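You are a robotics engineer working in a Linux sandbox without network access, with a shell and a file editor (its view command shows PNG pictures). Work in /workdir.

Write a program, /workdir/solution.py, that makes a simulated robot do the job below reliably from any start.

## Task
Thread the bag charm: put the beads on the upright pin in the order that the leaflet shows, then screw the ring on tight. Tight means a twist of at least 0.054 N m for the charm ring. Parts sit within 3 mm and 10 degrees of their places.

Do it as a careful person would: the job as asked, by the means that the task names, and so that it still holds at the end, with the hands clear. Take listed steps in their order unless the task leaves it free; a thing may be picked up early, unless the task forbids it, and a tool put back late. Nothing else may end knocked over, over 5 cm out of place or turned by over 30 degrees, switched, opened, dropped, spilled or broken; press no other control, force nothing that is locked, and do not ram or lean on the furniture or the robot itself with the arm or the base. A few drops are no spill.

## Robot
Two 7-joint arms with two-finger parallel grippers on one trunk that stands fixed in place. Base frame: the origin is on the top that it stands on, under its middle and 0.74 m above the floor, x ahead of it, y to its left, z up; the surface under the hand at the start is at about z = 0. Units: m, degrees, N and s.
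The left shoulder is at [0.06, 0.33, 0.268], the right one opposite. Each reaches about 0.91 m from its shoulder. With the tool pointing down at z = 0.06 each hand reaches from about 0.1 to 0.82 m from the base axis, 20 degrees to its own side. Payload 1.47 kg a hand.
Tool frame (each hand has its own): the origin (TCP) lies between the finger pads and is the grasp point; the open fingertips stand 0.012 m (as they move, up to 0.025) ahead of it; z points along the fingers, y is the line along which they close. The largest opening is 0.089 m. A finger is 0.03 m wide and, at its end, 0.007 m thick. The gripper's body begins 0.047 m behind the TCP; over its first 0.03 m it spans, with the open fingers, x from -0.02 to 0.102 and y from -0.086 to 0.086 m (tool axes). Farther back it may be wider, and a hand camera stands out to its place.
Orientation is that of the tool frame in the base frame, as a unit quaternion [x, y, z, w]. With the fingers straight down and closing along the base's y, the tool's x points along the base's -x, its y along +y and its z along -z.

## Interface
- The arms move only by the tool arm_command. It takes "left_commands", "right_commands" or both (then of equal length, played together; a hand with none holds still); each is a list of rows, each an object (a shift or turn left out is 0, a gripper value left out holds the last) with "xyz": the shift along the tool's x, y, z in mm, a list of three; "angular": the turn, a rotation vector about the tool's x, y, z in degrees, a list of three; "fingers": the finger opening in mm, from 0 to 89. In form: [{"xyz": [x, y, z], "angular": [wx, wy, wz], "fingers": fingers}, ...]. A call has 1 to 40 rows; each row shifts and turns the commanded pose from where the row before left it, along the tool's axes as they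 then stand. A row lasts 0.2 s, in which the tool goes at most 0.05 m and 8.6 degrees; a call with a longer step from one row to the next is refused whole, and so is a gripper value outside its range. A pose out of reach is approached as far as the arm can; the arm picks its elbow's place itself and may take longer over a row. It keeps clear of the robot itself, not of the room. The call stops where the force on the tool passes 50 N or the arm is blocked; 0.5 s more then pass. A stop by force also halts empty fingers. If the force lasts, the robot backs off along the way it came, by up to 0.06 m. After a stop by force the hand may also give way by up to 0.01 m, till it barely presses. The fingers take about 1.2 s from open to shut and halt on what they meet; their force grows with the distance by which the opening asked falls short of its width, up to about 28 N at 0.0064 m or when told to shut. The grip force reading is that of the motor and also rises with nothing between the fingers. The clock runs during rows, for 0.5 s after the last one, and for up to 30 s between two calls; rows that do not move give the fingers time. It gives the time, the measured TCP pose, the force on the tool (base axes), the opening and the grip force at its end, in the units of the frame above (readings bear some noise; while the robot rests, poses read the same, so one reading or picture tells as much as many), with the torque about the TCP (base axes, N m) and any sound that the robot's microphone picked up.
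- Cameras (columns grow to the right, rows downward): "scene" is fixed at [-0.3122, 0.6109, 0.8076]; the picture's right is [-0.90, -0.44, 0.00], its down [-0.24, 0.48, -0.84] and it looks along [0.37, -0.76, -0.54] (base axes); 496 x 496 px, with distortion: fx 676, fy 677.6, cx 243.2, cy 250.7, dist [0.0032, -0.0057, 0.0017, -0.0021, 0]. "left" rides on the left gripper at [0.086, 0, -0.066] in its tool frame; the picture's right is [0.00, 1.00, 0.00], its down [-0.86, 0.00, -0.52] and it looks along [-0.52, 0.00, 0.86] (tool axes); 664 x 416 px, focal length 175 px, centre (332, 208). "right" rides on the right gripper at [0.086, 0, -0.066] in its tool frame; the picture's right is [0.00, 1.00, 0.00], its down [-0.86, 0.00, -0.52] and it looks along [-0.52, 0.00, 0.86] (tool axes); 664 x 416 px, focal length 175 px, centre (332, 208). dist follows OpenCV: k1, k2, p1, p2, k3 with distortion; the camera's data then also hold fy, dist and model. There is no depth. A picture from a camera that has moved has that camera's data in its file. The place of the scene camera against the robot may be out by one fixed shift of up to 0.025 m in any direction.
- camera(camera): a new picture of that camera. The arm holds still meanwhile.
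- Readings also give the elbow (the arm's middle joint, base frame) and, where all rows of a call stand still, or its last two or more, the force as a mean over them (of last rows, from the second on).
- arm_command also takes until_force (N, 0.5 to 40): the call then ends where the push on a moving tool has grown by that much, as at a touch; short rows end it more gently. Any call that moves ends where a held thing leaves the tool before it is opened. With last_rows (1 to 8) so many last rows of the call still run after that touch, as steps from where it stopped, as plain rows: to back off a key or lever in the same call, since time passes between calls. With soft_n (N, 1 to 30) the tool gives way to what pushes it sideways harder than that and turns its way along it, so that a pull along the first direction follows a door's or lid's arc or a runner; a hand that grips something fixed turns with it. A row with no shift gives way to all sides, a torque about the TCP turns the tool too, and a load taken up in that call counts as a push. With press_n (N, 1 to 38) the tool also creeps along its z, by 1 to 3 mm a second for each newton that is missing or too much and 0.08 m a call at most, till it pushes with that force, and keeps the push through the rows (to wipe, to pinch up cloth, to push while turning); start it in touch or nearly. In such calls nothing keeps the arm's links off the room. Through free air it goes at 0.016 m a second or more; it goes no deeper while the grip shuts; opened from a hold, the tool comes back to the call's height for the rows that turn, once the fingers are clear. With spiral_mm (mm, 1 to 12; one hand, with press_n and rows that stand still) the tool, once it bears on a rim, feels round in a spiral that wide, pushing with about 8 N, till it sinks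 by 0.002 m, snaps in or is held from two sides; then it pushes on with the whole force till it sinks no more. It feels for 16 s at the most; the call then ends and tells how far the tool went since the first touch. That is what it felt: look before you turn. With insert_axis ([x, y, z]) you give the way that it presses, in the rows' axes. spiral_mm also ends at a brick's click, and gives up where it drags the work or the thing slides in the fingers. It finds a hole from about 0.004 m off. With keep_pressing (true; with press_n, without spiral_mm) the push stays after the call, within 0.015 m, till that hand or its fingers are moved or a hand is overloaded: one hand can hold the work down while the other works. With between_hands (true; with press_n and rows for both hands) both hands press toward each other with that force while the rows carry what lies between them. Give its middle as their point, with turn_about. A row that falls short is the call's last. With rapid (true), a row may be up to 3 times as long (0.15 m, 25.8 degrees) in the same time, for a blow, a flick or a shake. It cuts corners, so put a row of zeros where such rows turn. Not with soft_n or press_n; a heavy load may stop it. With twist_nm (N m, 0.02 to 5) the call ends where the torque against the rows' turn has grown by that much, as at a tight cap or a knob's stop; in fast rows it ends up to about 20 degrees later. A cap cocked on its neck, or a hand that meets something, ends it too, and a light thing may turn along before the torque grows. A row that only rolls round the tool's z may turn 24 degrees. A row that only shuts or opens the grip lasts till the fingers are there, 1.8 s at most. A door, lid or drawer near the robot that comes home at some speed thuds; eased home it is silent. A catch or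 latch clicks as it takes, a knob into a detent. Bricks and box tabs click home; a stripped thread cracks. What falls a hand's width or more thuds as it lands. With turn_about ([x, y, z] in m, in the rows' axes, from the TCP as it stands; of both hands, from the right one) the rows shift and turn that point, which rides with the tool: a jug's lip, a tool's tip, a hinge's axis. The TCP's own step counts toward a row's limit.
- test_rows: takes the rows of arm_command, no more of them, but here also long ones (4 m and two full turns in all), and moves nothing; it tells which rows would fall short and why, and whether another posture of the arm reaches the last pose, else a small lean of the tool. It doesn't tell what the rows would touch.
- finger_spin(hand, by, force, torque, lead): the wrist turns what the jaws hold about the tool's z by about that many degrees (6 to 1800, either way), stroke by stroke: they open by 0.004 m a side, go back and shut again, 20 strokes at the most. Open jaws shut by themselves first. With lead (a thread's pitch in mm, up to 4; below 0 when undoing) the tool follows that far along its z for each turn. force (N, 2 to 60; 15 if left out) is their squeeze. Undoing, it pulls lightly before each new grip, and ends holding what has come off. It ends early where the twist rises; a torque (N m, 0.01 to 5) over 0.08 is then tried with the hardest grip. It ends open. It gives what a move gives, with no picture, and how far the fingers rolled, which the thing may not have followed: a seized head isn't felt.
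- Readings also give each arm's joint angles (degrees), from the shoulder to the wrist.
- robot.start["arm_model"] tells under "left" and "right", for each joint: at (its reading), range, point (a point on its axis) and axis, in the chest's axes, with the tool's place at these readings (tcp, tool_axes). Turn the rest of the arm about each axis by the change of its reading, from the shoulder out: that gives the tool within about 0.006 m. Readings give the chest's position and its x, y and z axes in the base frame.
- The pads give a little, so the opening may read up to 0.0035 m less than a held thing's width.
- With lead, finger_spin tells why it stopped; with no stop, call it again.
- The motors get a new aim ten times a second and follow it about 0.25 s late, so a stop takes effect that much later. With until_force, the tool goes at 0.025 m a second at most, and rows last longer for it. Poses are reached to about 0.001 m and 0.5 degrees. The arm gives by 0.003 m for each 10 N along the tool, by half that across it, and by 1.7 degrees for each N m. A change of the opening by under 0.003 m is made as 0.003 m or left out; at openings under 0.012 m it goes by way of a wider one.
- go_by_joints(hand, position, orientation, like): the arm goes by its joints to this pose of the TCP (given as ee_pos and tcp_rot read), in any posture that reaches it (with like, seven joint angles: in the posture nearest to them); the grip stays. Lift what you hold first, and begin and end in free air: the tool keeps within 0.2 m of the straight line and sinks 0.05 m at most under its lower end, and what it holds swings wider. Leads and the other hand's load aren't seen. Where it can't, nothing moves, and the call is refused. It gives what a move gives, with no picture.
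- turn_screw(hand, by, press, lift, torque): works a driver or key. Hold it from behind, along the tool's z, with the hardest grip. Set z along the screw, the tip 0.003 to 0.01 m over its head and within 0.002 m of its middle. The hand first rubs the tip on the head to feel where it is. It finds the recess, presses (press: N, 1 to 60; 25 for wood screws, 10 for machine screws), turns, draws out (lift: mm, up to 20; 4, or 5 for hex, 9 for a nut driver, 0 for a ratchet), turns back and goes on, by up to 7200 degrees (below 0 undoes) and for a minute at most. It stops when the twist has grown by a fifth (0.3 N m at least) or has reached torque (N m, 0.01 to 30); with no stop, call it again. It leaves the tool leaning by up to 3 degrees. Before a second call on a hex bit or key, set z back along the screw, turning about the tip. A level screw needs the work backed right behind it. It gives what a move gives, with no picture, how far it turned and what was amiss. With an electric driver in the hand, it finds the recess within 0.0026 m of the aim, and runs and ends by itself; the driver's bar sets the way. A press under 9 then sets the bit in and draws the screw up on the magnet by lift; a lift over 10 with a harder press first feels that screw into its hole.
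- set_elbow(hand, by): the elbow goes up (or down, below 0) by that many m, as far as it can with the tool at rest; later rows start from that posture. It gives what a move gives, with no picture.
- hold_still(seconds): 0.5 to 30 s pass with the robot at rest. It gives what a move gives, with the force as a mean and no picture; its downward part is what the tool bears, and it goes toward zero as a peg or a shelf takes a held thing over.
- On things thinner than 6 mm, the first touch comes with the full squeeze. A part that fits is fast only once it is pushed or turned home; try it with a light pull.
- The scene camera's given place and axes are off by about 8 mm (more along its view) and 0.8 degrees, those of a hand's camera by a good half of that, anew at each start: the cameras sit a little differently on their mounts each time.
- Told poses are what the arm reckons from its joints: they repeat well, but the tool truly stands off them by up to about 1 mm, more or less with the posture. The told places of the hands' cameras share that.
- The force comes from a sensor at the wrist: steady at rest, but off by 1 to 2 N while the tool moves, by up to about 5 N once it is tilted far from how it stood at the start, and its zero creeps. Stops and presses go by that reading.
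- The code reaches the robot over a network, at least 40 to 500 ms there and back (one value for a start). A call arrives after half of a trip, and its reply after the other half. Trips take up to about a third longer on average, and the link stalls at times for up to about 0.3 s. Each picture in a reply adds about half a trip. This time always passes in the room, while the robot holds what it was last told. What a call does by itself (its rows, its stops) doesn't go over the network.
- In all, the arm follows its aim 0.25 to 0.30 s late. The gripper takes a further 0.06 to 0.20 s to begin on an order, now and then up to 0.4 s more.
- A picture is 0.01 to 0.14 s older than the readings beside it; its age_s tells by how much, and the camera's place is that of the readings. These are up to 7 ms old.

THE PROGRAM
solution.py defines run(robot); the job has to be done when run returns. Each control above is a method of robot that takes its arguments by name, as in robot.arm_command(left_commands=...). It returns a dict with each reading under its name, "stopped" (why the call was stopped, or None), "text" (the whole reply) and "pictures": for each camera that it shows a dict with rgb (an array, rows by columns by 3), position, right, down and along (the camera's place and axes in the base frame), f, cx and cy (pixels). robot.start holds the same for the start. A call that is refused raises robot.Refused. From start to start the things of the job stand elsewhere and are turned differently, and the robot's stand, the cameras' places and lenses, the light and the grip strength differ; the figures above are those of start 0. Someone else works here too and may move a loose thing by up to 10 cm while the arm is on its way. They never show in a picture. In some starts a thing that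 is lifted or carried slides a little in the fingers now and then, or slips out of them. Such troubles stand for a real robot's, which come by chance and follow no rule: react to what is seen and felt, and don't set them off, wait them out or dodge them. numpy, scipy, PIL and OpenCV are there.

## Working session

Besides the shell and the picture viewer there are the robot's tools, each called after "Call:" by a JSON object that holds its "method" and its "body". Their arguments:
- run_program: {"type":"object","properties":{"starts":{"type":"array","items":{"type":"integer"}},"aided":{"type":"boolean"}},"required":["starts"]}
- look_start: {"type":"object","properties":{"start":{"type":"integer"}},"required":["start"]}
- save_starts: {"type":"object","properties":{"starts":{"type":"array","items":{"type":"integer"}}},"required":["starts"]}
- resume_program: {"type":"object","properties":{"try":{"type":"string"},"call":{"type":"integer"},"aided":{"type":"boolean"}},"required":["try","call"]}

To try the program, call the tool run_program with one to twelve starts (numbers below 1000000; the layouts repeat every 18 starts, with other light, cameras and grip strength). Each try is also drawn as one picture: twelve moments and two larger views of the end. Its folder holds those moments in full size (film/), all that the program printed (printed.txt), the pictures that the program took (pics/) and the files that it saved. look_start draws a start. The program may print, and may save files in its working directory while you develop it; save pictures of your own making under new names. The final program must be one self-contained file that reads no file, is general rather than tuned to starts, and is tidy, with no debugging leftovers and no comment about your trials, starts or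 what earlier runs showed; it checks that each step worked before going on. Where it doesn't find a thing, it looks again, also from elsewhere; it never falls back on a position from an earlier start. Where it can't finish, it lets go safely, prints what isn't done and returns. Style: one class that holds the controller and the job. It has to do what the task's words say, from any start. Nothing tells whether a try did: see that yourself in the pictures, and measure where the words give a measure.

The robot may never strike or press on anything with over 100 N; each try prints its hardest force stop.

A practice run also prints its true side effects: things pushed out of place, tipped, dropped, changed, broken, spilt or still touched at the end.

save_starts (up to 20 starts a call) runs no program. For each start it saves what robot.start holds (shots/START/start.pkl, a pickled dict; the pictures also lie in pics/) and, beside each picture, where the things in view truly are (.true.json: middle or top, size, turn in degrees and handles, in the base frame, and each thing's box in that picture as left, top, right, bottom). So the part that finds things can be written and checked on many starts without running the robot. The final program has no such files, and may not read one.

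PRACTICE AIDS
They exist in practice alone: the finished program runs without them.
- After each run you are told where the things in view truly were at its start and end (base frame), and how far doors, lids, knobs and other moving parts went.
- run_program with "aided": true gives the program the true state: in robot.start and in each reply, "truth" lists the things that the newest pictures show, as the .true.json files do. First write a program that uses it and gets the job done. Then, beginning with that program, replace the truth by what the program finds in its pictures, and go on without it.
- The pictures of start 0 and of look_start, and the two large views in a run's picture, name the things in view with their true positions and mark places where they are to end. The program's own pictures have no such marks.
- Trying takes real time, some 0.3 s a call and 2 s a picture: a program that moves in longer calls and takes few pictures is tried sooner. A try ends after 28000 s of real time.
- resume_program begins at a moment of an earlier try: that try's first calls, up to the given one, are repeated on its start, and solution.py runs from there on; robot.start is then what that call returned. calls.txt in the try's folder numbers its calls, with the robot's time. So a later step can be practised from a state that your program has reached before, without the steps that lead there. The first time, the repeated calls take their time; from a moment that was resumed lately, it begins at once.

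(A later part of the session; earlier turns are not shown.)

```bash
cd /workdir && sed -n 421,900p src/d_job.py; cat dev/spy.py dev/drops.py dev/build.sh dev/ed.py dev/tr.sh
```

```text
        width = self.fingers(0)
        self.fingers(OPENING)
        return 0.002 < width < 0.008

    def stroke(self, route, enough):
        """Grip the loop, turn it to the route's end or till it resists with `enough`, and let go.

        Gives the heading of the loop's plane, and the twist that it bore at rest.
        """
        free = self.twist()
        if self.fingers(0) < LOOP_WIRE / 2:
            raise RuntimeError("the ring does not stand on the pin")
        self.turn_to(route["heading"] - route["sweep"], route["lean"], route["sweep"] / 36, twist_nm=enough + 0.025)
        for _ in range(4 if self.now["stopped"] else 0):
            if self.twist() - free < enough + 0.015:
                self.turn_by(0.8)
        edgewise = np.clip((self.reading("grip_width") - LOOP_WIRE) / (LOOP_WIDTH - LOOP_WIRE), 0, 1)
        yaw, twist = self.heading() - np.degrees(np.arcsin(edgewise)), self.twist()
        self.fingers(LOOP_OPENING)
        return yaw, twist - self.twist()

    def screw(self, yaw):
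        """Screw the ring down by quarter turns, gripping its loop by the faces and the edges in turn.

        Only the faces bear the last, hard part. `yaw` is the heading of the loop's plane.
        """
        route, snug = None, False
        for _ in range(60):
            turn = route and (route["heading"] - yaw + 8) % 90 - 8
            if route is None or turn > route["sweep"] - 5:
                self.rise(PIN_TOP + 0.06)
                routes = self.screw_routes((yaw, yaw + 180), 30) if snug else self.screw_routes(range(0, 360, 15), 90)
                route = self.go_to(HANDS, routes, LOOP_OPENING)
                if route is None:
                    raise RuntimeError("there is no room to turn the ring")
                turn = (route["heading"] - yaw + 8) % 90 - 8
                self.fingers(LOOP_OPENING)
                self.move(self.loop_stance(route["heading"] - turn, route["lean"], 0.05))
                self.move(self.loop_stance(route["heading"] - turn, route["lean"]), step=0.005, until_force=5)
            self.turn_to(route["heading"] - turn, route["lean"], 5.5)
            yaw, twist = self.stroke(route, TIGHT if snug else SNUG)
            if twist > TIGHT:
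                return twist
            if snug != (twist > SNUG):
                route, snug = None, not snug
        raise RuntimeError("the ring does not get tight")

    # ------------------------------------------------------------------ the job

    def deliver(self, kind):
        """Try once to bring a part of this kind onto the pin; True if the fingers are shut on it there."""
        try:
            if not self.pick(self.choose(kind)):
                return False
            if not (self.held["ready"] and (self.thread() or self.thread())):
                self.put_down()
                return False
            if kind == "ring":
                return True
            self.lower_bead()
        except InterruptedError:
            pass
        self.release()
        if self.meet_on_pin(kind):
            return True
        self.note_loss()
        return False

    def note_loss(self):
        """Take the empty hand away, and have the next search start from where it was."""
        self.lost_at, self.unseen = self.where(), []
        self.release()
        self.back_out()

    def put_on(self, kind):
        """Put a part of this kind on the pin, and leave the open hand just over it."""
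        for _ in range(24):
            if not self.deliver(kind):
                continue
            if kind != "ring":
                self.release()
                self.shift(0.01 * UP, step=0.004)
                self.stack_top += SIZE[kind][1]
                return
            if self.start_ring():
                return
            self.note_loss()
        raise RuntimeError(f"the {kind} part could not be put on the pin")

    def work(self):
        self.needed = self.survey() + ["ring"]
        self.threaders = [hand for hand in HANDS if self.plans(hand, self.thread_routes("white"), OPENING)]
        while self.needed:
            self.put_on(self.needed[0])
            self.needed.pop(0)
            self.rise()
        self.screw(self.heading())
        self.rise(PIN_TOP + 0.11)

import pickle, time, traceback
np.set_printoptions(suppress=True, linewidth=200, precision=4)
class Spy:
    def __init__(s, robot): s._r=robot; s.start=robot.start; s.Refused=robot.Refused; s.out=open('trace.txt','w')
    def __getattr__(s, name):
        f=getattr(s._r,name)
        def call(**k):
            try: r=f(**k)
            except s.Refused as e:
                print('  REFUSED',name,e,file=s.out); raise
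            if name!='camera' and name!='test_rows':
                h=k.get('hand') or ('left' if 'left_commands' in k else 'right' if 'right_commands' in k else s.h); s.h=h
                ex=[l[:400] for l in r['text'].split('\n') if not l.startswith(('left_','right_','time','chest','left joints','right joints','stops so far','head pan'))]
                rows=k.get(h+'_commands',[])
                print('  %s %s n%d %s t%.0f'%(name[:3],h[0],len(rows),{a:b for a,b in k.items() if a in('until_force','twist_nm')} or rows[0].get('fingers','') if rows else '',r['time']),r[h+'_ee_pos'],'F',r[h+'_contact_force'],'Tz',r[h+'_torque'][2],'w',r[h+'_grip_width'],np.round(r[h+'_joint angles']).astype(int),ex or '',file=s.out,flush=True)
            return r
        return call
class Logged(CharmThreader):
    log=[]; tag='survey'; T=[]
    def say(s,*a): print(*a,file=s.robot.out,flush=True)
    def look(s):
        import sys
        r=s.robot.camera(camera=s.hand); s.T=r.get('truth',[]); tag=sys._getframe(1).f_code.co_name+' '+s.tag
        s.log.append(dict(tag=tag,hand=s.hand,pic=r['pictures'][s.hand],truth=s.T,stack=s.stack_top,station=s.station,leaflet=s.leaflet,now={k:v for k,v in s.now.items() if k not in('pictures','truth','arm_model')}))
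        s.say(' LOOK',len(s.log)-2,tag)
        return s.develop(r['pictures'][s.hand],s.hand)
    def show(s,*names):
        for t in s.T:
            if any(t['name'].startswith(n) for n in names) and 'gift' not in t['name']: s.say('   T',t['name'],t['centre'],t.get('yaw'),t.get('tilt'))
    def go_to(s,*a,**k):
        t=time.time(); r=super().go_to(*a,**k); s.say('GO',s.hand,r and {k:round(float(v),3) for k,v in r.items() if np.isscalar(v)},'%.1fs'%(time.time()-t)); return r
    def plans(s,hand,*a,**k):
        r=super().plans(hand,*a,**k); s.say(' plans',hand,[(float(round(p['cost'],2)),np.round(p['way'][-1]).astype(int).tolist(),len(p['way'])) for p in r[:1]]); return r
    def settle(s,*a): s.taps=getattr(s,'taps',0)+1; return super().settle(*a)
    def name(s): return 'charm ring' if s.tag=='ring' else s.tag+' '
    def sight(s,route):
        f=s.foot.copy(); tip=super().sight(route); s.say('SIGHT',(tip-s.pin)*1000,(s.foot-f)*1000,s.where(s.foot)); s.show(s.name(),'charm pin')
        d=(s.foot-f)[0]*1414
        if abs(d)>2: print('[slid %.1f]'%d,end=' ')
        return tip
    def take_in(s,r):
        try: return super().take_in(r)
        except InterruptedError:
            import sys; f=[x.name for x in traceback.extract_stack() if x.name in('pick','put_down','thread','sight','caught','lower_bead','swing')]
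            print('[SLIP %s %s w%.1f]'%(s.held['kind'],'/'.join(dict.fromkeys(f)),s.reading('grip_width')*1e3),end=' '); s.say('SLIP'); raise
    def thread(s):
        s.taps=0; r=super().thread(); print(s.tag,s.hand[0],s.taps,'' if r else 'FAIL w%.1f'%(s.reading('grip_width')*1000),end='; '); return r
    def meet_on_pin(s,k):
        r=super().meet_on_pin(k); s.say('MEET',r); return r
    def choose(s,kind):
        s.say('==',kind); s.tag=kind; n=len(s.log); p=super().choose(kind); s.say(' CHOSE',p['at'],p['tilt'],p['yaw'],{k:round(float(v),1) for k,v in p['votes'].items() if v})
        if len(s.log)>n: print('[search %s %d]'%(kind,len(s.log)-n),end=' ')
        return p
    def note_parts(s,v):
        r=super().note_parts(v); s.say('  parts',' '.join(p['kind'][:3]+('' if any(p is q for q in r) else '?')+('/%d:%d'%(p['tilt'],p['yaw']) if p['tilt'] else '') for p in s.parts)); s.show(s.name()); return r
    def tt(s,part):
        T=[t for t in s.T if ('bead' in t['name'] or 'charm ring' in t['name']) and np.linalg.norm((t['centre']-part['at'])[:2])<0.02]
        return '%d'%min(T,key=lambda t:np.linalg.norm((t['centre']-part['at'])[:2])).get('tilt',0) if T else '?'
    def pick(s,part,**k):
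        n=len(part['tried']); m=len(s.log); a=part['at']; r=super().pick(part,**k); t='t%d/%s'%(part['tilt'],s.tt(part))+(' x%d'%(len(s.log)-m-1) if len(s.log)>m+1 else '')
        if not r: print('[no %s%s m%.0f %s]'%(part['kind'],' TRIED' if len(part['tried'])>n else '',1000*np.linalg.norm(part['at']-a),t),end=' ')
        elif not s.held['ready'] or k: print('[move %s l%d %s]'%(part['kind'],s.held['lean'],t),end=' ')
        return r
    def stroke(s,r,e):
        y,t=super().stroke(r,e); s.say('STROKE',round(y),round(t,3)); s.strokes=getattr(s,'strokes',0)+1
        if t>SNUG: print('s%d:%.2f'%(s.strokes,t),end=' ')
        return y,t
    def survey(s):
        o=super().survey(); print(len(s.log)-1,'looks',o==['gold','teal','white','pink','purple','white','red','gold'] or o,len(s.parts),'parts'); return o
Job=Logged
def run(robot):
    j=Job(Spy(robot)); j.log.append(dict(tag='START',start=dict(robot.start))); t=time.time()
    try: j.work(); print('DONE',j.now['time'],'wall %.0f cpu %.0f'%(time.time()-t,time.process_time()))
    except Exception: print(traceback.format_exc()[-400:])
    j.tag='end'; j.held=None; j.look(); j.show('charm ring')
    pickle.dump(j.log,open('log.pkl','wb'))

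class Dropper(Logged):
    def work(s):
        s.survey(); b=s.station[1]>0
        s.drops=dict(DROPS[int(b)]); s.needed=[k for k in ['gold','teal','white','pink','purple','white','red','gold','ring'] if k in s.drops]; s.needed=list(dict.fromkeys(s.needed))+['white' if not b else 'gold']
        s.threaders=[hand for hand in HANDS if s.plans(hand,s.thread_routes("white"),OPENING)]
        while s.needed:
            try: s.put_on(s.needed[0])
            except RuntimeError as e: print(e)
            s.needed.pop(0); s.rise(); print()
            pickle.dump(s.log,open('log.pkl','wb'))
    def thread(s):
        d=s.drops.pop(s.held['kind'],None)
        if d is None: return super().thread()
        spots=list(s.free_spots()) if d[0]=='mat' else s.placed(np.array(d[0],float),s.station)[0]
        routes=[{'cost':abs(l-d[1])/10,'poses':[s.stance(p+z*UP,h,l) for z in (0.2,0.025)]} for p in spots for h in range(0,360,20) for l in (d[1],d[1]+12)]
        r=s.go_to([s.hand],routes,OPENING)
        if r is None: print('[nodrop]'); return super().thread()
        s.move(r['poses'][1]); s.release(); print('[DROP]',end=' '); s.say('DROP'); s.shift(0.03*UP)
        raise InterruptedError
Job=Dropper
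TABLE=[(x,y,0) for x in (-0.2,0.2) for y in (0,-0.04)]
DROPS=[{'teal':('mat',-25),'white':(TABLE,-25),'pink':('mat',-5),'red':('mat',-20)},{'gold':('mat',-18),'pink':(TABLE,-5),'purple':(TABLE,-25),'red':([(0.022,0,0.018),(-0.022,0,0.018)],20)}]
cd /workdir; cat src/[a-y]_*.py dev/spy.py > solution.py; python -c "import solution"
def sub(p,a,b):
    s=open(p).read(); assert s.count(a)==1,(p,a,s.count(a)); open(p,'w').write(s.replace(a,b))
def cut(p,a,b,new):
    s=open(p).read(); i=s.index(a); k=s.index(b,i+1) if b else len(s); open(p,'w').write(s[:i]+new+s[k:])
A,B,C,D=['/workdir/src/'+n for n in('a_head.py','b_plan.py','c_see.py','d_job.py')]
#!/bin/bash
# tr.sh run from to
sed -n "$2,$3p" /workdir/runs/$1/trace.txt | sed "s/{'until_force': \([0-9.]*\)}/uf\1/; s/{'twist_nm': \([0-9.]\{4\}\)[0-9]*}/tw\1/; s/, / /g; s/  */ /g; s/\[[-0-9 ]*\] \(\[.\|$\)/\1/; s/\([[ -]\)0\./\1./g; s/stopped in row \([0-9]*\) ([a-z]* hand): the force on the tool changed.*/TOUCH@\1/; s/; the commanded pose.*//" | cut -c1-${4:-150}
```

```bash
cd /workdir && cat runs/023_start11/printed.txt | cut -c1-2500; grep -n "==\|DROP\|SLIP" runs/023_start11/trace.txt | head -40; ls runs/023_start11 runs/023_start11/pics | head -30
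```

```text
3 looks True 12 parts
[no white TRIED m1 t0/0] [no teal m0 t0/0] [no white TRIED m1 t0/0] [no teal m1 t0/0] [no white TRIED m0 t0/0] [no teal m0 t0/0] [no white TRIED m0 t0/0] [no teal m0 t0/0] [no white TRIED m0 t0/0] [no teal m0 t0/0] [no white TRIED m0 t0/0] [no teal m0 t0/0] [no white TRIED m1 t0/0] [no teal m1 t0/0] [no white TRIED m1 t0/0] [no teal m0 t0/0] [no white TRIED m1 t0/0] [no teal m0 t0/0] [no white TRIED m0 t0/0] [no teal m1 t0/0] [no white TRIED m0 t0/0] [no teal m0 t0/0] [no white TRIED m0 t0/0] [no teal m0 t0/0] [no white TRIED m0 t0/0] [no teal m0 t0/0] [no white TRIED m0 t0/0] [no teal m0 t0/0] [no white TRIED m1 t0/0] [no teal m1 t0/0] [no white TRIED m1 t0/0] [no teal m1 t0/0] [no white m7 t0/0] [no teal m0 t0/0] [no teal m0 t0/0] [no white TRIED m1 t0/0] [no teal m0 t0/0] [no white TRIED m0 t0/0] [no teal m1 t0/0] [no white TRIED m0 t0/0] [no teal m0 t0/0] [no white TRIED m0 t0/0] [no teal m0 t0/0] [no white TRIED m0 t0/0] [no teal m1 t0/0] [no white TRIED m0 t0/0] [no teal m0 t0/0] the teal part could not be put on the pin

[DROP] [search white 1] [no white m0 t0/90] [search white 1] [no white m0 t0/?] [search white 1] [no white m2 t90/90] [move white l-6 t90/90 x5] [no white m3 t90/90] [move white l45 t90/90 x5] [search white 3] [no white m2 t90/67] [search white 1] [move white l0 t72/67 x1] white l 1 ; 
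[DROP] [search pink 1] [SLIP pink thread/sight w0.0] [search pink 3] [no pink TRIED m0 t0/90] [no pink TRIED m0 t0/90] [no pink TRIED m0 t0/90] [search pink 3] [no pink TRIED m0 t0/90] [search pink 3] [no pink TRIED m0 t0/90] [search pink 3] [no pink TRIED m0 t0/90] [search pink 3] [no pink TRIED m0 t0/90] [search pink 3] [no pink TRIED m0 t0/90] [search pink 3] [no pink TRIED m0 t0/90] [search pink 3] [no pink TRIED m0 t0/90] [search pink 3] [no pink TRIED m0 t0/90] [search pink 3] [no pink TRIED m0 t0/90] [search pink 3] [no pink TRIED m0 t0/90] [search pink 3] [no pink TRIED m0 t0/90] [search pink 3] [no pink TRIED m0 t0/90] [search pink 2] [no pink TRIED m0 t0/90] [search pink 3] [no pink TRIED m0 t0/90] [search pink 3] [no pink TRIED m0 t0/90] [search pink 3] [no pink TRIED m0 t0/90] [search pink 3] [no pink TRIED m0 t0/90] [search pink 3] [no pink TRIED m0 t0/90] [search pink 3] [no pink TRIED m0 t0/90] the pink part could not be put on the pin

[DROP] [search red 1] red l 1 ; 
[no white m0 t0/?] [no white TRIED m0 t0/?] [no white TRIED m0 t0/?] [no white TRIED m0 t0/?] [no white m0 t0/?] [no white m0 t0/?] [no white m0 t0/?] [no white TRIED m2 t90/? x5] [no white m12 t0/? x5] [no white TRIED m1 t90/? x5] [no white TRIED m6 t90/? x5] [search white 3] [no white TRIED m0 t0/?] [search white 3] [no white TRIED m9 t90/? x5] [no white TRIED m0 t0/?] [no white TRIED m0 t0/?] [no white TRIED m0 t0/?] [no white m0 t0/?] [search white 3] [no white m12 t0/? x4] [search white 3] [no white TRIED m0 t0/0] [search white 3] [no white TRIED m0 t0/?] [no white m0 t0/?] [no white TRIED m0 t0/?] [no white TRIED m0 t0/?] [search white 1] [no white m0 t0/?] [search white 1] [no white m0 t0/?] the white part could not be put on the pin

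DONE 4133.6 wall 3855 cpu 1011
33:== teal
61:== teal
84:== teal
107:== teal
130:== teal
153:== teal
178:== teal
203:== teal
226:== teal
249:== teal
272:== teal
297:== teal
322:== teal
347:== teal
372:== teal
395:== teal
418:== teal
438:== teal
453:== teal
476:== teal
499:== teal
525:== teal
550:== teal
573:== teal
596:== white
626:DROP
634:== white
660:== white
683:== white
707:== white
797:== white
810:== white
905:== white
962:== white
1020:== white
1070:== pink
1101:DROP
1109:== pink
1147:SLIP
1154:== pink
runs/023_start11:
calls.txt
film.png
printed.txt
solution.py
trace.txtls: cannot access 'runs/023_start11/pics': No such file or directory
```

```bash
cd /workdir && dev/tr.sh 023_start11 20 110 260
```

```text
 arm l n1 t29 [.2129 -.0383 .2179] F [.0 .4 .3] Tz .02 w .026 
 LOOK 1 look_at survey
 plans left [(0.71 [58 12 22 119 59 14 -77] 2)]
 plans right [(0.62 [-113 -39 -24 154 10 100 -146] 2)]
 go_ l n0 t31 [.1823 -.2781 .2182] F [-.2 .1 .1] Tz .03 w .026 
GO left {'cost': .58} 1.8s
 arm l n1 t32 [.1832 -.2784 .2178] F [.3 .1 .2] Tz -.01 w .026 
 LOOK 2 look_at survey
 parts gol gol pur whi rin red whi pin whi
 parts red gol pur whi bla gol? whi? rin? whi? pin? whi?
 parts yel rin gol tea pin whi red? gol? pur? whi? bla? whi?
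 plans left [(0.38 [45 16 22 112 54 38 -95] 2)]
 plans right [(0.65 [9 -25 36 143 -8 97 149] 3)]
== teal
 CHOSE [ .1136 -.3966 .006 ] 0 0 {'teal': 1.8}
GO left None .0s
 plans left []
 plans right [(12.06 [4 -44 -54 145 -12 107 -147] 2)]
 plans left [(0.12 [36 -17 2 116 5 72 -24] 2)]
 go_ l n0 t45 [.3876 .0514 .3549] F [-.2 -.2 -.2] Tz .0 w .026 
 go_ r n0 t47 [.2947 -.5946 .2968] F [-.2 .6 -.5] Tz .04 w .026 
 go_ r n0 t50 [.2211 -.5632 .25] F [-.6 1.1 -.8] Tz .07 w .026 
 go_ r n0 t53 [.1691 -.5074 .222] F [-.8 1.5 -.7] Tz .06 w .026 
 go_ r n0 t55 [.1401 -.4423 .2166] F [-.6 1.9 -1.1] Tz .04 w .026 
GO right {'opening': .078 'cost': 11.036 'heading': 120.0 'lean': 45.0 'ready': 1.0} 12.0s
GO right None .0s
 plans left []
 plans right [(8.58 [12 -50 -38 149 -12 103 -147] 2)]
 go_ r n0 t61 [.1797 -.4027 .2265] F [-1.0 1.1 -.9] Tz .02 w .026 
GO right {'opening': .026 'cost': 7.399 'heading': 140.0 'lean': 32.0 'ready': .0} 3.1s
 arm r n1 26.0 t62 [.1805 -.4023 .2265] F [-.6 1.7 -1.0] Tz .06 w .026 
 arm r n8 t65 [.1798 -.4025 .0867] F [-.7 1.5 -.6] Tz .06 w .026 
 LOOK 3 pick teal
 parts red tea gol whi yel? rin? pin? gol? pur? whi? bla? whi?
 T teal round bead [.113 -.396 .013] -88.0 0
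 arm r n1 41.36363636363637 t68 [.1797 -.4022 .0864] F [-.8 1.4 -1.0] Tz .04 w .0407 
 arm r n3 t70 [.1677 -.3912 .0609] F [-.5 1.6 -.6] Tz .07 w .0407 
 arm r n10 uf4 t72 [.1656 -.3895 .0575] F [-.7 1.6 -1.1] Tz .06 w .0407 ["right hand out of reach approached as far as the arm can: row 3 (row 3: the arm would meet the robot's body; short by .003 m and .0 degrees)"]
 arm r n6 t74 [.1655 -.3891 .0869] F [-.5 2.0 -1.0] Tz .09 w .0407 
 arm r n5 t76 [.1812 -.403 .1209] F [-.5 1.8 -.8] Tz .08 w .0407 
 arm r n5 t77 [.1817 -.4029 .2188] F [-.8 1.9 -1.2] Tz .07 w .0407 
== teal
 CHOSE [ .1138 -.3969 .006 ] 0 0 {'teal': 27.4}
GO right None .0s
 plans left []
 plans right [(11.32 [4 -45 -54 145 -13 107 -146] 2)]
 go_ r n0 t83 [.1403 -.4428 .2171] F [-.5 2.2 -.9] Tz .06 w .0407 
GO right {'opening': .078 'cost': 10.791 'heading': 120.0 'lean': 45.0 'ready': 1.0} 3.0s
GO right None .0s
 plans left []
 plans right [(10.73 [-22 -43 -22 151 -1 99 -155] 2)]
 go_ r n0 t91 [.1743 -.4151 .2254] F [-.7 1.7 -.6] Tz .01 w .0407 
GO right {'opening': .026 'cost': 9.801 'heading': 120.0 'lean': 32.0 'ready': .0} 4.1s
 arm r n1 26.0 t92 [.174 -.4151 .2255] F [-.7 1.5 -.6] Tz .01 w .026 
 arm r n7 t94 [.1744 -.4149 .0857] F [-.6 1.5 -.6] Tz .02 w .026 
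 LOOK 4 pick teal
 parts red gol tea whi yel? rin? pin? gol? pur? whi? bla? whi?
 T teal round bead [.113 -.396 .013] -88.0 0
 arm r n1 21.0 t97 [.1745 -.415 .0861] F [-.9 1.5 -.5] Tz .0 w .0209 
 arm r n3 t99 [.165 -.4001 .0594] F [-.4 1.4 -.8] Tz .02 w .0209 
 arm r n10 uf4 t102 [.1612 -.3944 .0476] F [-.7 1.4 -.9] Tz .0 w .0209 
 arm r n7 t104 [.1612 -.3937 .0774] F [-.7 1.6 -.9] Tz .01 w .0209 
 arm r n5 t106 [.1721 -.4115 .1117] F [-.6 1.5 -.7] Tz .0 w .0209 
 arm r n6 t108 [.1716 -.4112 .2182] F [-.5 1.5 -.8] Tz .01 w .0209 
== teal
 CHOSE [ .1138 -.3963 .006 ] 0 0 {'teal': 52.9}
GO right None .0s
 plans left []
 plans right [(11.93 [-12 -39 -48 146 -8 105 -150] 2)]
 go_ r n0 t114 [.1315 -.4458 .2171] F [-.3 2.1 -.8] Tz .04 w .0209 
GO right {'opening': .088 'cost': 11.09 'heading': 110.0 'lean': 45.0 'ready': 1.0} 3.2s
GO right None .0s
 plans left []
 plans right [(10.82 [34 -58 -44 149 -19 109 -146] 2)]
 go_ r n0 t120 [.1848 -.3902 .2266] F [-.7 1.6 -.7] Tz .09 w .0209 
GO right {'opening': .088 'cost': 8.949 'heading': 160.0 'lean': 32.0 'ready': .0} 3.6s
 arm r n1 88.0 t122 [.1847 -.3904 .2265] F [-.8 1.6 -.6] Tz .1 w .088 
 arm r n8 t124 [.1833 -.3902 .0866] F [-1.0 2.1 -.8] Tz .13 w .088 
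 LOOK 5 pick teal
 parts yel red rin tea gol whi bla pin? gol? pur? whi? whi?
 T teal round bead [.113 -.396 .013] -88.0 0
 arm r n1 88.0 t128 [.1833 -.3903 .087] F [-.9 1.9 -.7] Tz .11 w .088 
 arm r n3 t129 [.1695 -.384 .0607] F [-.8 1.5 -.6] Tz .09 w .088 
 arm r n10 uf4 t130 [.1682 -.384 .0587] F [-.7 1.4 -.6] Tz .08 w .088 ["right hand out of reach approached as far as the arm can: row 2 (row 2: the arm would meet the robot's body; short by .003 m and .0 degrees)"]
 arm r n7 t133 [.1679 -.3843 .0884] F [-.7 1.9 -.6] Tz .11 w .088 
 arm r n6 t135 [.1883 -.3912 .1221] F [-1.0 1.7 -.9] Tz .1 w .088 
 arm r n5 t137 [.1875 -.3914 .2192] F [-.9 1.6 -.9] Tz .09 w .088 
== teal
 CHOSE [ .1142 -.3963 .006 ] 0 0 {'teal': 79.0}
GO right None .0s
 plans left []
```

View /workdir/runs/023_start11/film.png

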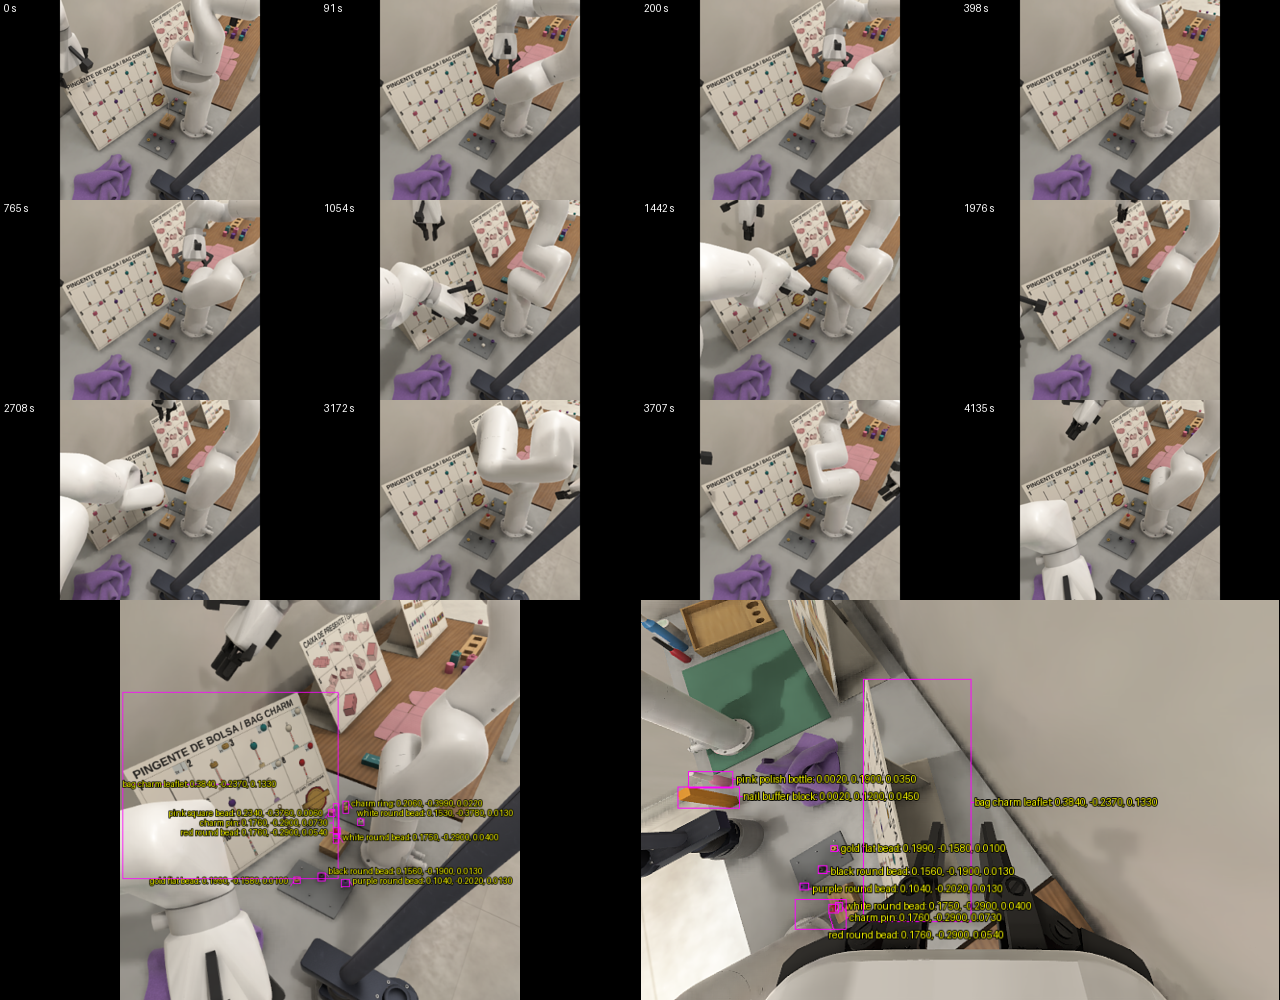

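```bash
cd /workdir && sed -n 33,596p runs/023_start11/trace.txt | grep -B0 "until_force\|^GO right {" | sed "s/{'until_force': \([0-9.]*\)}/uf\1/; s/, / /g; s/  */ /g; s/F \[[^]]*\] Tz [^ ]* //; s/right hand out of reach approached as far as the arm can//" | grep -v "'lean': 45.0 'ready': 1.0" | cut -c1-220 | head -60
```

```text
--
GO right {'opening': 0.026 'cost': 7.399 'heading': 140.0 'lean': 32.0 'ready': 0.0} 3.1s
--
 arm r n10 uf4 t72 [0.1656 -0.3895 0.0575] w 0.0407 [ 15 -34 -59 169 -25 68 -152] [": row 3 (row 3: the arm would meet the robot's body; short by 0.003 m and 0.0 degrees)"]
--
--
GO right {'opening': 0.026 'cost': 9.801 'heading': 120.0 'lean': 32.0 'ready': 0.0} 4.1s
--
 arm r n10 uf4 t102 [0.1612 -0.3944 0.0476] w 0.0209 [ -19 -23 -32 172 -4 60 -162] 
--
--
GO right {'opening': 0.088 'cost': 8.949 'heading': 160.0 'lean': 32.0 'ready': 0.0} 3.6s
--
 arm r n10 uf4 t130 [0.1682 -0.384 0.0587] w 0.088 [ 36 -47 -70 167 -39 78 -149] [": row 2 (row 2: the arm would meet the robot's body; short by 0.003 m and 0.0 degrees)"]
--
--
GO right {'opening': 0.026 'cost': 11.219 'heading': 140.0 'lean': 32.0 'ready': 0.0} 3.3s
--
 arm r n10 uf4 t159 [0.1661 -0.3895 0.0564] w 0.0416 [ 25 -46 -71 168 -36 75 -142] [": row 3 (row 3: the arm would meet the robot's body; short by 0.003 m and 0.0 degrees)"]
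--
--
GO right {'opening': 0.088 'cost': 12.118 'heading': 160.0 'lean': 32.0 'ready': 0.0} 4.0s
--
 arm r n10 uf4 t188 [0.1684 -0.384 0.0589] w 0.0876 [ 27 -35 -59 168 -30 71 -157] [": row 2 (row 2: the arm would meet the robot's body; short by 0.003 m and 0.0 degrees)"]
--
--
GO right {'opening': 0.026 'cost': 9.535 'heading': 290.0 'lean': -20.0 'ready': 0.0} 6.2s
--
 arm r n10 uf4 t224 [0.1577 -0.3914 0.0454] w 0.0255 [ 75 114 -95 174 74 132 -36] [": row 7 (row 7: the arm would meet the robot's body; short by 0.003 m and 0.0 degrees)"]
--
--
GO right {'opening': 0.021 'cost': 13.933 'heading': 120.0 'lean': 32.0 'ready': 0.0} 2.6s
--
 arm r n11 uf4 t258 [0.1611 -0.3944 0.0459] w 0.0209 [ -3 -28 -51 172 -15 61 -152] 
--
--
GO right {'opening': 0.041 'cost': 13.699 'heading': 140.0 'lean': 32.0 'ready': 0.0} 3.3s
--
 arm r n10 uf4 t288 [0.1656 -0.3892 0.0562] w 0.0416 [ 9 -30 -51 170 -20 66 -157] [": row 3 (row 3: the arm would meet the robot's body; short by 0.003 m and 0.0 degrees)"]
--
--
GO right {'opening': 0.026 'cost': 15.885 'heading': 120.0 'lean': 32.0 'ready': 0.0} 3.1s
--
 arm r n10 uf4 t316 [0.1612 -0.3942 0.0468] w 0.0209 [ 1 -32 -56 171 -20 62 -149] [": row 7 (row 7: the arm would meet the robot's body; short by 0.003 m and 0.0 degrees)"]
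--
--
GO right {'opening': 0.088 'cost': 15.029 'heading': 160.0 'lean': 32.0 'ready': 0.0} 3.4s
--
 arm r n11 uf4 t347 [0.1679 -0.3843 0.0581] w 0.088 [ 23 -31 -53 169 -26 69 -161] 
--
--
GO right {'opening': 0.026 'cost': 11.722 'heading': 300.0 'lean': -20.0 'ready': 0.0} 6.2s
--
 arm r n11 uf4 t383 [0.1587 -0.3878 0.0442] w 0.0255 [ 80 109 -96 174 73 126 -40] 
--
--
GO right {'opening': 0.026 'cost': 17.138 'heading': 140.0 'lean': 32.0 'ready': 0.0} 3.9s
--
 arm r n11 uf4 t420 [0.1658 -0.3894 0.0566] w 0.0416 [ 9 -30 -51 169 -20 66 -157] 
--
```

```bash
cd /workdir && cat dev/routes.py dev/fitbody.py dev/lib.py dev/fake.py; grep -n "would meet" runs/*/trace.txt | wc -l; grep -l "would meet" runs/*/trace.txt
```

```text
exec(open('/workdir/dev/lib.py').read())
from multiprocessing import Pool
ORDER=['gold','teal','white','pink','purple','white','red','gold','ring']
class Kin(R0):
    class Refused(Exception): pass
    def go_by_joints(s,hand,position,orientation,like):
        return {'stopped':None,hand+'_joint angles':like,hand+'_ee_pos':position,hand+'_tcp_rot':orientation}
def job0(n):
    j=CharmThreader(Kin(n)); T=truth0(n); j.station=station0(n).astype(float); j.leaflet=leaf_truth(T); j.needed=ORDER
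    if j.leaflet is None: j.leaflet=load({0:'018_start0',3:'019_start3'}[n])[-1]['leaflet'] if n in(0,3) else np.array([0.30,-0.22,-90])
    j.parts=[j.new_part(dict(kind=t['kind'],yaw=t['yaw'],tilt=0,sure=True,at=np.r_[t['at'][:2],j.ground_at(t['at'])])) for t in tparts(T)]
    if len(j.parts)<11:
        for k,p in (('black',(-0.1,-0.02)),('yellow',(0.15,-0.02))): j.parts.append(j.new_part(dict(kind=k,yaw=0,tilt=0,at=j.placed(np.array([*p,MAT_TOP]),j.station)[0])))
    for h in HANDS: j.now[h+'_grip_width']=OPENING
    j.hand='left'
    return j
def desc(j,p,r,t):
    return '%s(%d,%d) '%(p['kind'][:2],*(p['at'][:2]*1000))+('%s h%d l%d o%d c%.1f %s'%(j.hand[0],r['heading']%360,r['lean'],r['opening']*1000,r['cost'],[o['kind'] for o in r['in_the_way']] or '') if r else 'NONE')+' %.0fs'%(time.time()-t)
def one(n):
    j=job0(n); out=[]
    j.threaders=[hand for hand in HANDS if j.plans(hand,j.thread_routes("white"),OPENING)]
    for k in ORDER:
        if not any(p['kind']==k for p in j.parts): continue
        j.search=lambda:None; p=j.choose(k); t=time.time(); r=j.go_over(p)
        if not r or r['cost']>2: out.append(desc(j,p,r,t))
        if r and r['in_the_way']:
            q=r['in_the_way'][0]; t=time.time(); out.append('>'+desc(j,q,j.go_over(q),t))
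        j.parts=[q for q in j.parts if q is not p]
        if not j.go_to([j.hand],j.thread_routes(k),OPENING): out.append('NOTHREAD')
        j.stack_top+=SIZE[k][1]
    return '%d %s '%(n,[h[0] for h in j.threaders])+' | '.join(out)
if __name__=='__main__':
    for s in Pool(2).imap(one,[int(a) for a in sys.argv[1:]] or range(18)): print(s,flush=True)
import pickle,numpy as np,sys,re,collections
sys.path.insert(0,'dev')
from base import *
from scipy.optimize import least_squares
np.set_printoptions(suppress=True,linewidth=200,precision=3)
D=pickle.load(open('runs/009_start1/coll.pkl','rb'))+pickle.load(open('runs/009_start13/coll.pkl','rb'))
D=[d for d in D if d[0]=='ok' and 'body' in str(d[4])]
st=pickle.load(open('shots/1/start.pkl','rb')); k=Kin(st,'right')
q=np.array([d[3] for d in D]); p,R,P,A=k.fk(q)
sh=np.array([0.06,-0.33,0.268])
R2=(Rot.from_euler('ZY',q[:,:2],degrees=True)).as_matrix(); R1=Rot.from_euler('Z',q[:,:1],degrees=True).as_matrix()
w=0.015
T=[];N=[]
def add(n,*a):
    for x in a: T.append(x);N.append(n)
for s in (1,-1):
    for x in (-0.012,0.012):
        add('tip',(x,s*(w+.0035),0.021,.004),(x,s*(w+.005),0.0,.005),(x*0.8,s*(w+.008),-0.02,.009))
    add('knuckle',(0,s*(w+.018),-0.04,.02),(0,s*(w/2+.036),-0.062,.02),(0,s*.03,-0.09,.035))
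add('body',(0,0,-0.12,.045),(0,0,-0.16,.042))
add('cam',(0.086,0,-0.068,.022),(0.07,0,-0.095,.015),(0.05,0,-0.12,.015))
add('box',(-0.045,0,-0.1,.02),(-0.045,0,-0.125,.02))
T=np.array(T);N=np.array(N)
W=p[:,None]+np.einsum('nij,kj->nki',R,T[:,:3])
L2=np.einsum('nji,nkj->nki',R2,W-sh); L1=np.einsum('nji,nkj->nki',R1,W-sh)
def cyl(W,c,r,z0,z1):
    a=np.linalg.norm(W[...,:2]-c,axis=-1)-r; b=np.maximum(z0-W[...,2],W[...,2]-z1)
    return np.hypot(np.maximum(a,0),np.maximum(b,0))+np.minimum(np.maximum(a,b),0)
def cap(L,a,b,r):
    t=np.clip((L-a)@(b-a)/((b-a)@(b-a)),0,1); return np.linalg.norm(L-a-t[...,None]*(b-a),axis=-1)-r
def cl(x):
    return np.stack([cyl(W,np.array([0.078,-0.33]),0.062,0.036,x[0]),cap(L2,x[1:4],x[4:7],x[7]),cap(L1,x[8:11],x[11:14],x[14])],-1)-T[:,3,None]
x0=np.array([0.15,0,0.065,0,0,0.03,0.13,0.055,0,0,-0.07,0,0.015,0,0.055])
def res(x): return np.r_[cl(x).min((1,2))-0.01,(x-x0)*0.1]
for x in (x0,least_squares(res,x0,loss='soft_l1',f_scale=0.003).x):
    c=cl(x); m=c.min((1,2)); print(x,np.percentile(m,[0,5,25,50,75,95,100]))
    g=collections.defaultdict(list)
    for i in range(len(m)):
        a,b=np.unravel_index(c[i].argmin(),c[i].shape); g[(str(N[a]),int(b))].append(round(m[i]*1000))
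    for kk,v in sorted(g.items()): print(kk,sorted(v))
import sys,json,time; sys.path.insert(0,'/workdir/dev')
from viz import *
np.set_printoptions(suppress=True,precision=3,linewidth=200)
exec(compile(''.join(open(f).read() for f in sorted(glob.glob('/workdir/src/[a-z]_*.py'))),'core','exec'))
class R0:
    def __init__(s,n): s.start=pickle.load(open(f'/workdir/shots/{n}/start.pkl','rb')) if isinstance(n,int) else n
def truth0(n):
    th={}
    for c in ['scene','left','right']:
        for t in json.load(open(f'/workdir/shots/{n}/pics/000_{c}.true.json'))['things']:
            if 'centre' in t: th[(t['name'],tuple(t['centre']))]=t
    return list(th.values())
def station0(n): return np.array([0.504,0.33,45] if n%18 in(1,13) else [0.176,-0.29,-90])
def job_for(run):
    L=load(run); d=glob.glob(f'/workdir/runs/{run}*')[0]; n=int(d.split('start')[1])
    st=[e for e in L if e['tag']=='START']
    j=CharmThreader(R0(st[0]['start'] if st else n)); j.n=n
    return j,[e for e in L if e['tag']!='START']
def view_of(j,e):
    j.now.update(e['now']); j.hand=e['hand']; return j.develop(e['pic'],e['hand'])
def leaf_truth(T):
    L=[t for t in T if t['name']=='bag charm leaflet']
    if not L: return None
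    L=L[0]; return np.r_[(np.array(L['centre'])-0.098*CharmThreader.level(L['yaw']+90))[:2],L['yaw']]
def rect(j,v,f,res=0.001):
    a,u=np.meshgrid(np.arange(-0.22,0.22,res),np.arange(0.305,-0.01,-res)); px=j.pixels(v,j.on_leaflet(a,u,f)[0]).astype(np.float32)
    return cv2.remap((v['rgb']*np.where(np.isnan(v['blank']),0.4,1)[...,None]).astype(np.float32),px[...,0],px[...,1],cv2.INTER_LINEAR)
def tparts(T):
    out=[]
    for t in T:
        if 'bead' in t['name'] or t['name']=='charm ring':
            k='ring' if 'ring' in t['name'] else t['name'].split()[0]
            out.append(dict(kind=k,at=np.array(t['centre']),yaw=t.get('yaw',0),tilt=t.get('tilt',0)))
    return out
import sys,pickle,json,numpy as np,os
sys.path.insert(0,'/workdir')
import solution as S
from scipy.spatial.transform import Rotation as Rot
class Fake:
    class Refused(Exception): pass
    def __init__(s,n):
        s.start=pickle.load(open(f'/workdir/shots/{n}/start.pkl','rb')); th={}
        for c in ['scene','left','right']:
            for t in json.load(open(f'/workdir/shots/{n}/pics/000_{c}.true.json'))['things']:
                if 'centre' in t: th[(t['name'],tuple(t['centre']))]=t
        s.start['truth']=list(th.values()); s.st=dict(s.start,text=''); s.k=S.CharmThreader(s)
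    def setq(s,h,q):
        f=s.k.forward(h,q[None]); s.st[h+'_joint angles']=q.tolist(); s.st[h+'_ee_pos']=f['tcp'][0].round(4).tolist(); s.st[h+'_tcp_rot']=Rot.from_matrix(f['tool'][0]).as_quat()
    def go_by_joints(s,hand,position,orientation,like): s.setq(hand,np.array(like)); s.st['stopped']=None; return dict(s.st)
    def camera(s,camera): return dict(pictures=s.start['pictures'],truth=[t for t in s.start['truth'] if s.st[camera+'_grip_width']>0.02])
    def finger_spin(s,**k): return dict(s.st)
    def arm_command(s,until_force=None,**k):
        h='left' if 'left_commands' in k else 'right'; p=np.array(s.st[h+'_ee_pos']); R=Rot.from_quat(s.st[h+'_tcp_rot']).as_matrix(); q=np.array([s.st[h+'_joint angles']]); s.st['stopped']=None
        for r in k[h+'_commands']:
            p=p+R@np.array(r.get('xyz',[0,0,0]))/1000; R=R@Rot.from_rotvec(r.get('angular',[0,0,0]),degrees=True).as_matrix()
            if 'fingers' in r: s.st[h+'_grip_width']=max(0.0135,r['fingers']/1000)
            q,_=s.k.inverse(h,q,p[None],R[None],4)
            if until_force and (p+R@S.TOE)[2]<0.0062: s.st['stopped']='force'; break
        s.setq(h,q[0]); return dict(s.st)
os.chdir('/tmp')
for n in sys.argv[1:]:
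    S.run(Fake(int(n))); os.system('grep -v "^  " /tmp/trace.txt | grep -v "held off" | sed "s/np.float64//g; s/np.int64//g"')
23
runs/017_start3/trace.txt
runs/019_start14/trace.txt
runs/020_start7/trace.txt
runs/023_start11/trace.txt
runs/023_start13/trace.txt
```

```bash
cd /workdir && n=$(grep -n "== red" runs/023_start11/trace.txt | tail -1 | cut -d: -f1); tail -n +$n runs/023_start11/trace.txt | grep "CHOSE" | sed 's/  */ /g' | cut -c1-100; tail -n +$n runs/023_start11/trace.txt | grep "  parts" | awk 'NR%12==1' | cut -c1-200; for r in 020_start11 020_start2 020_start7 022_start1 022_start14 023_start13; do echo $r; cat runs/$r/printed.txt | cut -c1-700; done
```

```text
 CHOSE [ 0.1831 -0.1597 0.006 ] 0 0 {'red': 5.2}
 CHOSE [-0.0544 0.2244 0. ] 0 0 {'white': 1.7}
 CHOSE [0.0101 0.3569 0. ] 0 0 {'white': 1.7}
 CHOSE [0.0101 0.3569 0. ] 0 0 {'white': 1.7}
 CHOSE [0.0101 0.3569 0. ] 0 0 {'white': 1.7}
 CHOSE [0.0503 0.1578 0. ] 0 0 {'white': 3.0}
 CHOSE [-0.0461 0.2117 0. ] 0 0 {'white': 4.4}
 CHOSE [ 0.0036 -0.315 0. ] 0 0 {'white': 1.5}
 CHOSE [ 0.0036 -0.315 0. ] 0 0 {'white': 1.5}
 CHOSE [-0.0202 -0.318 0. ] 90 0 {'white': 23.5}
 CHOSE [-0.0205 -0.3169 0. ] 90 0 {'white': 33.4}
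 CHOSE [0.0101 0.3569 0. ] 0 0 {'white': 1.7}
 CHOSE [-0.0201 -0.3234 0. ] 90 0 {'white': 42.5}
 CHOSE [ 0.0076 -0.3269 0. ] 0 0 {'white': 4.7}
 CHOSE [ 0.0076 -0.3269 0. ] 0 0 {'white': 4.7}
 CHOSE [ 0.0076 -0.3269 0. ] 0 0 {'white': 4.7}
 CHOSE [-0.0213 -0.3077 0. ] 0 0 {'white': 1.8}
 CHOSE [-0.0044 -0.3228 0. ] 90 0 {'white': 13.5}
 CHOSE [ 0.153 -0.3792 0.006 ] 0 0 {'white': 794.1}
 CHOSE [-0.0631 -0.0568 0. ] 0 0 {'white': 2.6}
 CHOSE [-0.0364 0.0924 0. ] 0 0 {'white': 0.3}
 CHOSE [-0.0631 -0.0568 0. ] 0 0 {'white': 2.6}
 CHOSE [-0.0631 -0.0568 0. ] 0 0 {'white': 2.6}
 CHOSE [0.3511 0.1076 0. ] 0 0 {'white': 2.7}
 CHOSE [0.0142 0.2133 0. ] 0 0 {'white': 5.8}
  parts pur gol red bla pin? yel? tea? rin? gol? whi? whi? whi? whi? bla? whi?
  parts yel tea gol whi? whi?/90:0 whi? gol? pur? bla? pin? rin? whi?
  parts tea pur? whi?/90:0 whi?/90:0 rin? whi? gol? yel? whi? gol? bla? pin?
  parts gol? whi? tea? pur? gol? bla? pin? whi?/90:0 rin? whi? yel?
  parts tea? whi? whi? pin? gol? pur? whi?/90:0 yel? gol? bla? rin?
  parts whi? pur? yel? rin? pin? gol? whi? tea? gol? bla?
020_start11
3 looks True 11 parts
gold l 0 FAIL w0.0; gold r 1 ; teal r 1 ; [nopick white TRIED moved 0] [nopick white  moved 0] white r 1 ; pink r 1 ; purple l 1 ; [nopick white TRIED moved 0] [nopick white TRIED moved 0] [nopick white TRIED moved 0] [nopick white TRIED moved 0] [nopick white TRIED moved 0] [nopick white TRIED moved 0] [nopick white TRIED moved 0] [nopick white TRIED moved 0] [nopick white TRIED moved 0] [nopick white TRIED moved 0] [nopick white TRIED moved 0] [nopick white TRIED moved 0] (kind)
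    ~~~~~~~~~~~^^^^^^
  File "solution.py", line 1205, in put_on
    raise RuntimeError(f"the {kind} part could not be put on the pin")
RuntimeError: the white part could not be put on the pin

020_start2
3 looks True 11 parts
[nopick gold  moved 2] gold r 1 FAIL w0.0; gold r 1 ; teal r 1 ; white r 1 ; pink r 1 ; purple l 1 ; white r 1 ; red r 1 ;                                         ~~~~~~~~~~~~~~^^^^^^
  File "solution.py", line 917, in choose
    raise RuntimeError(f"no {kind} part is to be seen")
RuntimeError: no gold part is to be seen

020_start7
4 looks True 11 parts
[nopick gold TRIED moved 2] [nopick gold TRIED moved 1] [nopick gold  moved 0] gold r 1 ; [nopick teal  moved 2] [slid -3.7] teal r 1 ; [nopick white TRIED moved 0] [nopick white  moved 0] [nopick white TRIED moved 0] [nopick white  moved 13] white r 7 FAIL w15.7; white r 7 FAIL w15.7; white r 7 FAIL w15.7; white r 7 FAIL w15.7; white r 6 ; [nopick pink  moved 1] [nopick pink TRIED moved 1] [nopick pink TRIED moved 2] pink r 1 ; purple l 1 ; [search white 4] white r 7 FAIL w15.7; white r 7 FAIL w14.7; white r 7 FAIL w14.7; [nopick white  moved 0] white l 7 FAIL w15.2; white l 7 FAIL w15.2; white l 7 FAIL w15.2; white l 7 FAIL w16.0; white l 7 FAIL w16.0; white l 7 FAIL w16.0; [nopick white T
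    ~~~~~~~~~~~^^^^^^
  File "solution.py", line 1205, in put_on
    raise RuntimeError(f"the {kind} part could not be put on the pin")
RuntimeError: the white part could not be put on the pin

022_start1
3 looks True 11 parts
[no gold TRIED m1 t0/0] [no gold m0 t0/?] [DROP] [search gold 1] [no gold TRIED m1 t0/180] [no gold m0 t0/?] [no gold TRIED m0 t0/?] [no gold TRIED m1 t0/?] [no gold m1 t0/?] [move gold l-12 t0/?] [SLIP gold thread/caught w0.0] 
[DROP] [search pink 1] [no pink m2 t0/180] [no pink m3 t0/180] [move pink l-12 t0/180] pink l 1 ; 
[DROP] [search purple 1] [no purple m0 t43/90] [move purple l20 t43/90] [no purple m2 t43/67] [move purple l45 t66/67] [no purple m1 t66/113] [move purple l0 t66/113] [no purple m1 t66/113] [move purple l-6 t66/113] [no purple m2 t43/67] [no purple m0 t66/67] [move purple l-6 t66/67] [no purple m1 t43/90] [move purple l20 t43/90] [no purple m4 t66/113] [move purple l62 t66/113] [no purple m2 t43/43] [move purple l45 t43/43] purple l 1 ; 
gold l 1 ; 
[DROP] [search ring 1] [move ring l62 t97/104] [no ring m0 t0/?] [no ring m0 t97/104] [move ring l-6 t97/104] [no ring m2 t0/0] [no gold m2 t0/0] [search ring 1] ring r 1 ; 
DONE 1558.0 wall 1416 cpu 244
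022_start14
3 looks True 11 parts
[move white l45 t0/0] [no teal m0 t0/0] [DROP] [search teal 1] [move teal l55 t43/43] [no teal m3 t0/0] teal l 1 ; 
[DROP] white l 1 ; 
[no white TRIED m0 t0/?] [no white TRIED m0 t0/?] [no white TRIED m0 t0/?] [no white TRIED m0 t0/?] [no white TRIED m0 t0/?] [no white TRIED m0 t0/?] [no white TRIED m0 t0/?] [no white TRIED m0 t0/?] [no white TRIED m0 t0/?] [no white TRIED m0 t0/?] [no white TRIED m0 t0/?] [no white TRIED m0 t0/?] [no white TRIED m0 t0/?] [no white TRIED m0 t0/?] [no white TRIED m0 t0/?] [no white TRIED m0 t0/?] [no white TRIED m0 t0/?] [no white TRIED m0 t0/?] [no white TRIED m0 t0/?] [no white TRIED m0 t0/?] [no white TRIED m0 t0/?] [no white TRIED m0 t0/?] [no white TRIED m0 t0/?] [no white TRIED m0 t0/?] the white part could not be put on the pin

[DROP] [search red 1] [no red m1 t43/67] [move red l32 t43/67] [no red m1 t66/90] [move red l-6 t66/90] [no red m9 t66/90] [move red l-6 t66/90] [search red 1] [no red m5 t66/113] [move red l62 t0/113] [no red m2 t66/113] [move red l-6 t66/113] [no red m1 t43/67] [no red m1 t43/67] [move red l20 t43/67] [no red m2 t43/113] [move red l20 t43/113] [no red m2 t66/90] [move red l-6 t66/90] [no red m8 t66/90] [move red l62 t90/90] red l 1 ; 
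[DROP] [search ring 1] [move ring l-12 t97/104] [no ring m7 t0/0] ring l 1 ; 
DONE 1683.5 wall 1623 cpu 374
023_start13
3 looks True 11 parts
[DROP] [search gold 1] gold l 1 ; 
[DROP] [search pink 1] [no pink m0 t90/90] [move pink l-6 t90/90 x5] [search pink 1] [no pink m2 t90/90] [move pink l-6 t90/90 x2] [search pink 1] [no pink m1 t90/90] [move pink l-6 t90/90 x1] [no pink m0 t0/0] [no pink TRIED m0 t0/0] [no pink TRIED m1 t0/0] [no pink m0 t0/0] [move pink l-6 t0/0] pink l 1 ; 
[DROP] [search purple 1] [no purple m1 t90/113] [move purple l-6 t70/113 x1] purple l 1 ; 
[DROP] [search red 1] [no red m1 t43/137] [move red l-6 t43/137] red l 1 ; 
gold l 1 ; 
DONE 1169.5 wall 1116 cpu 133
```

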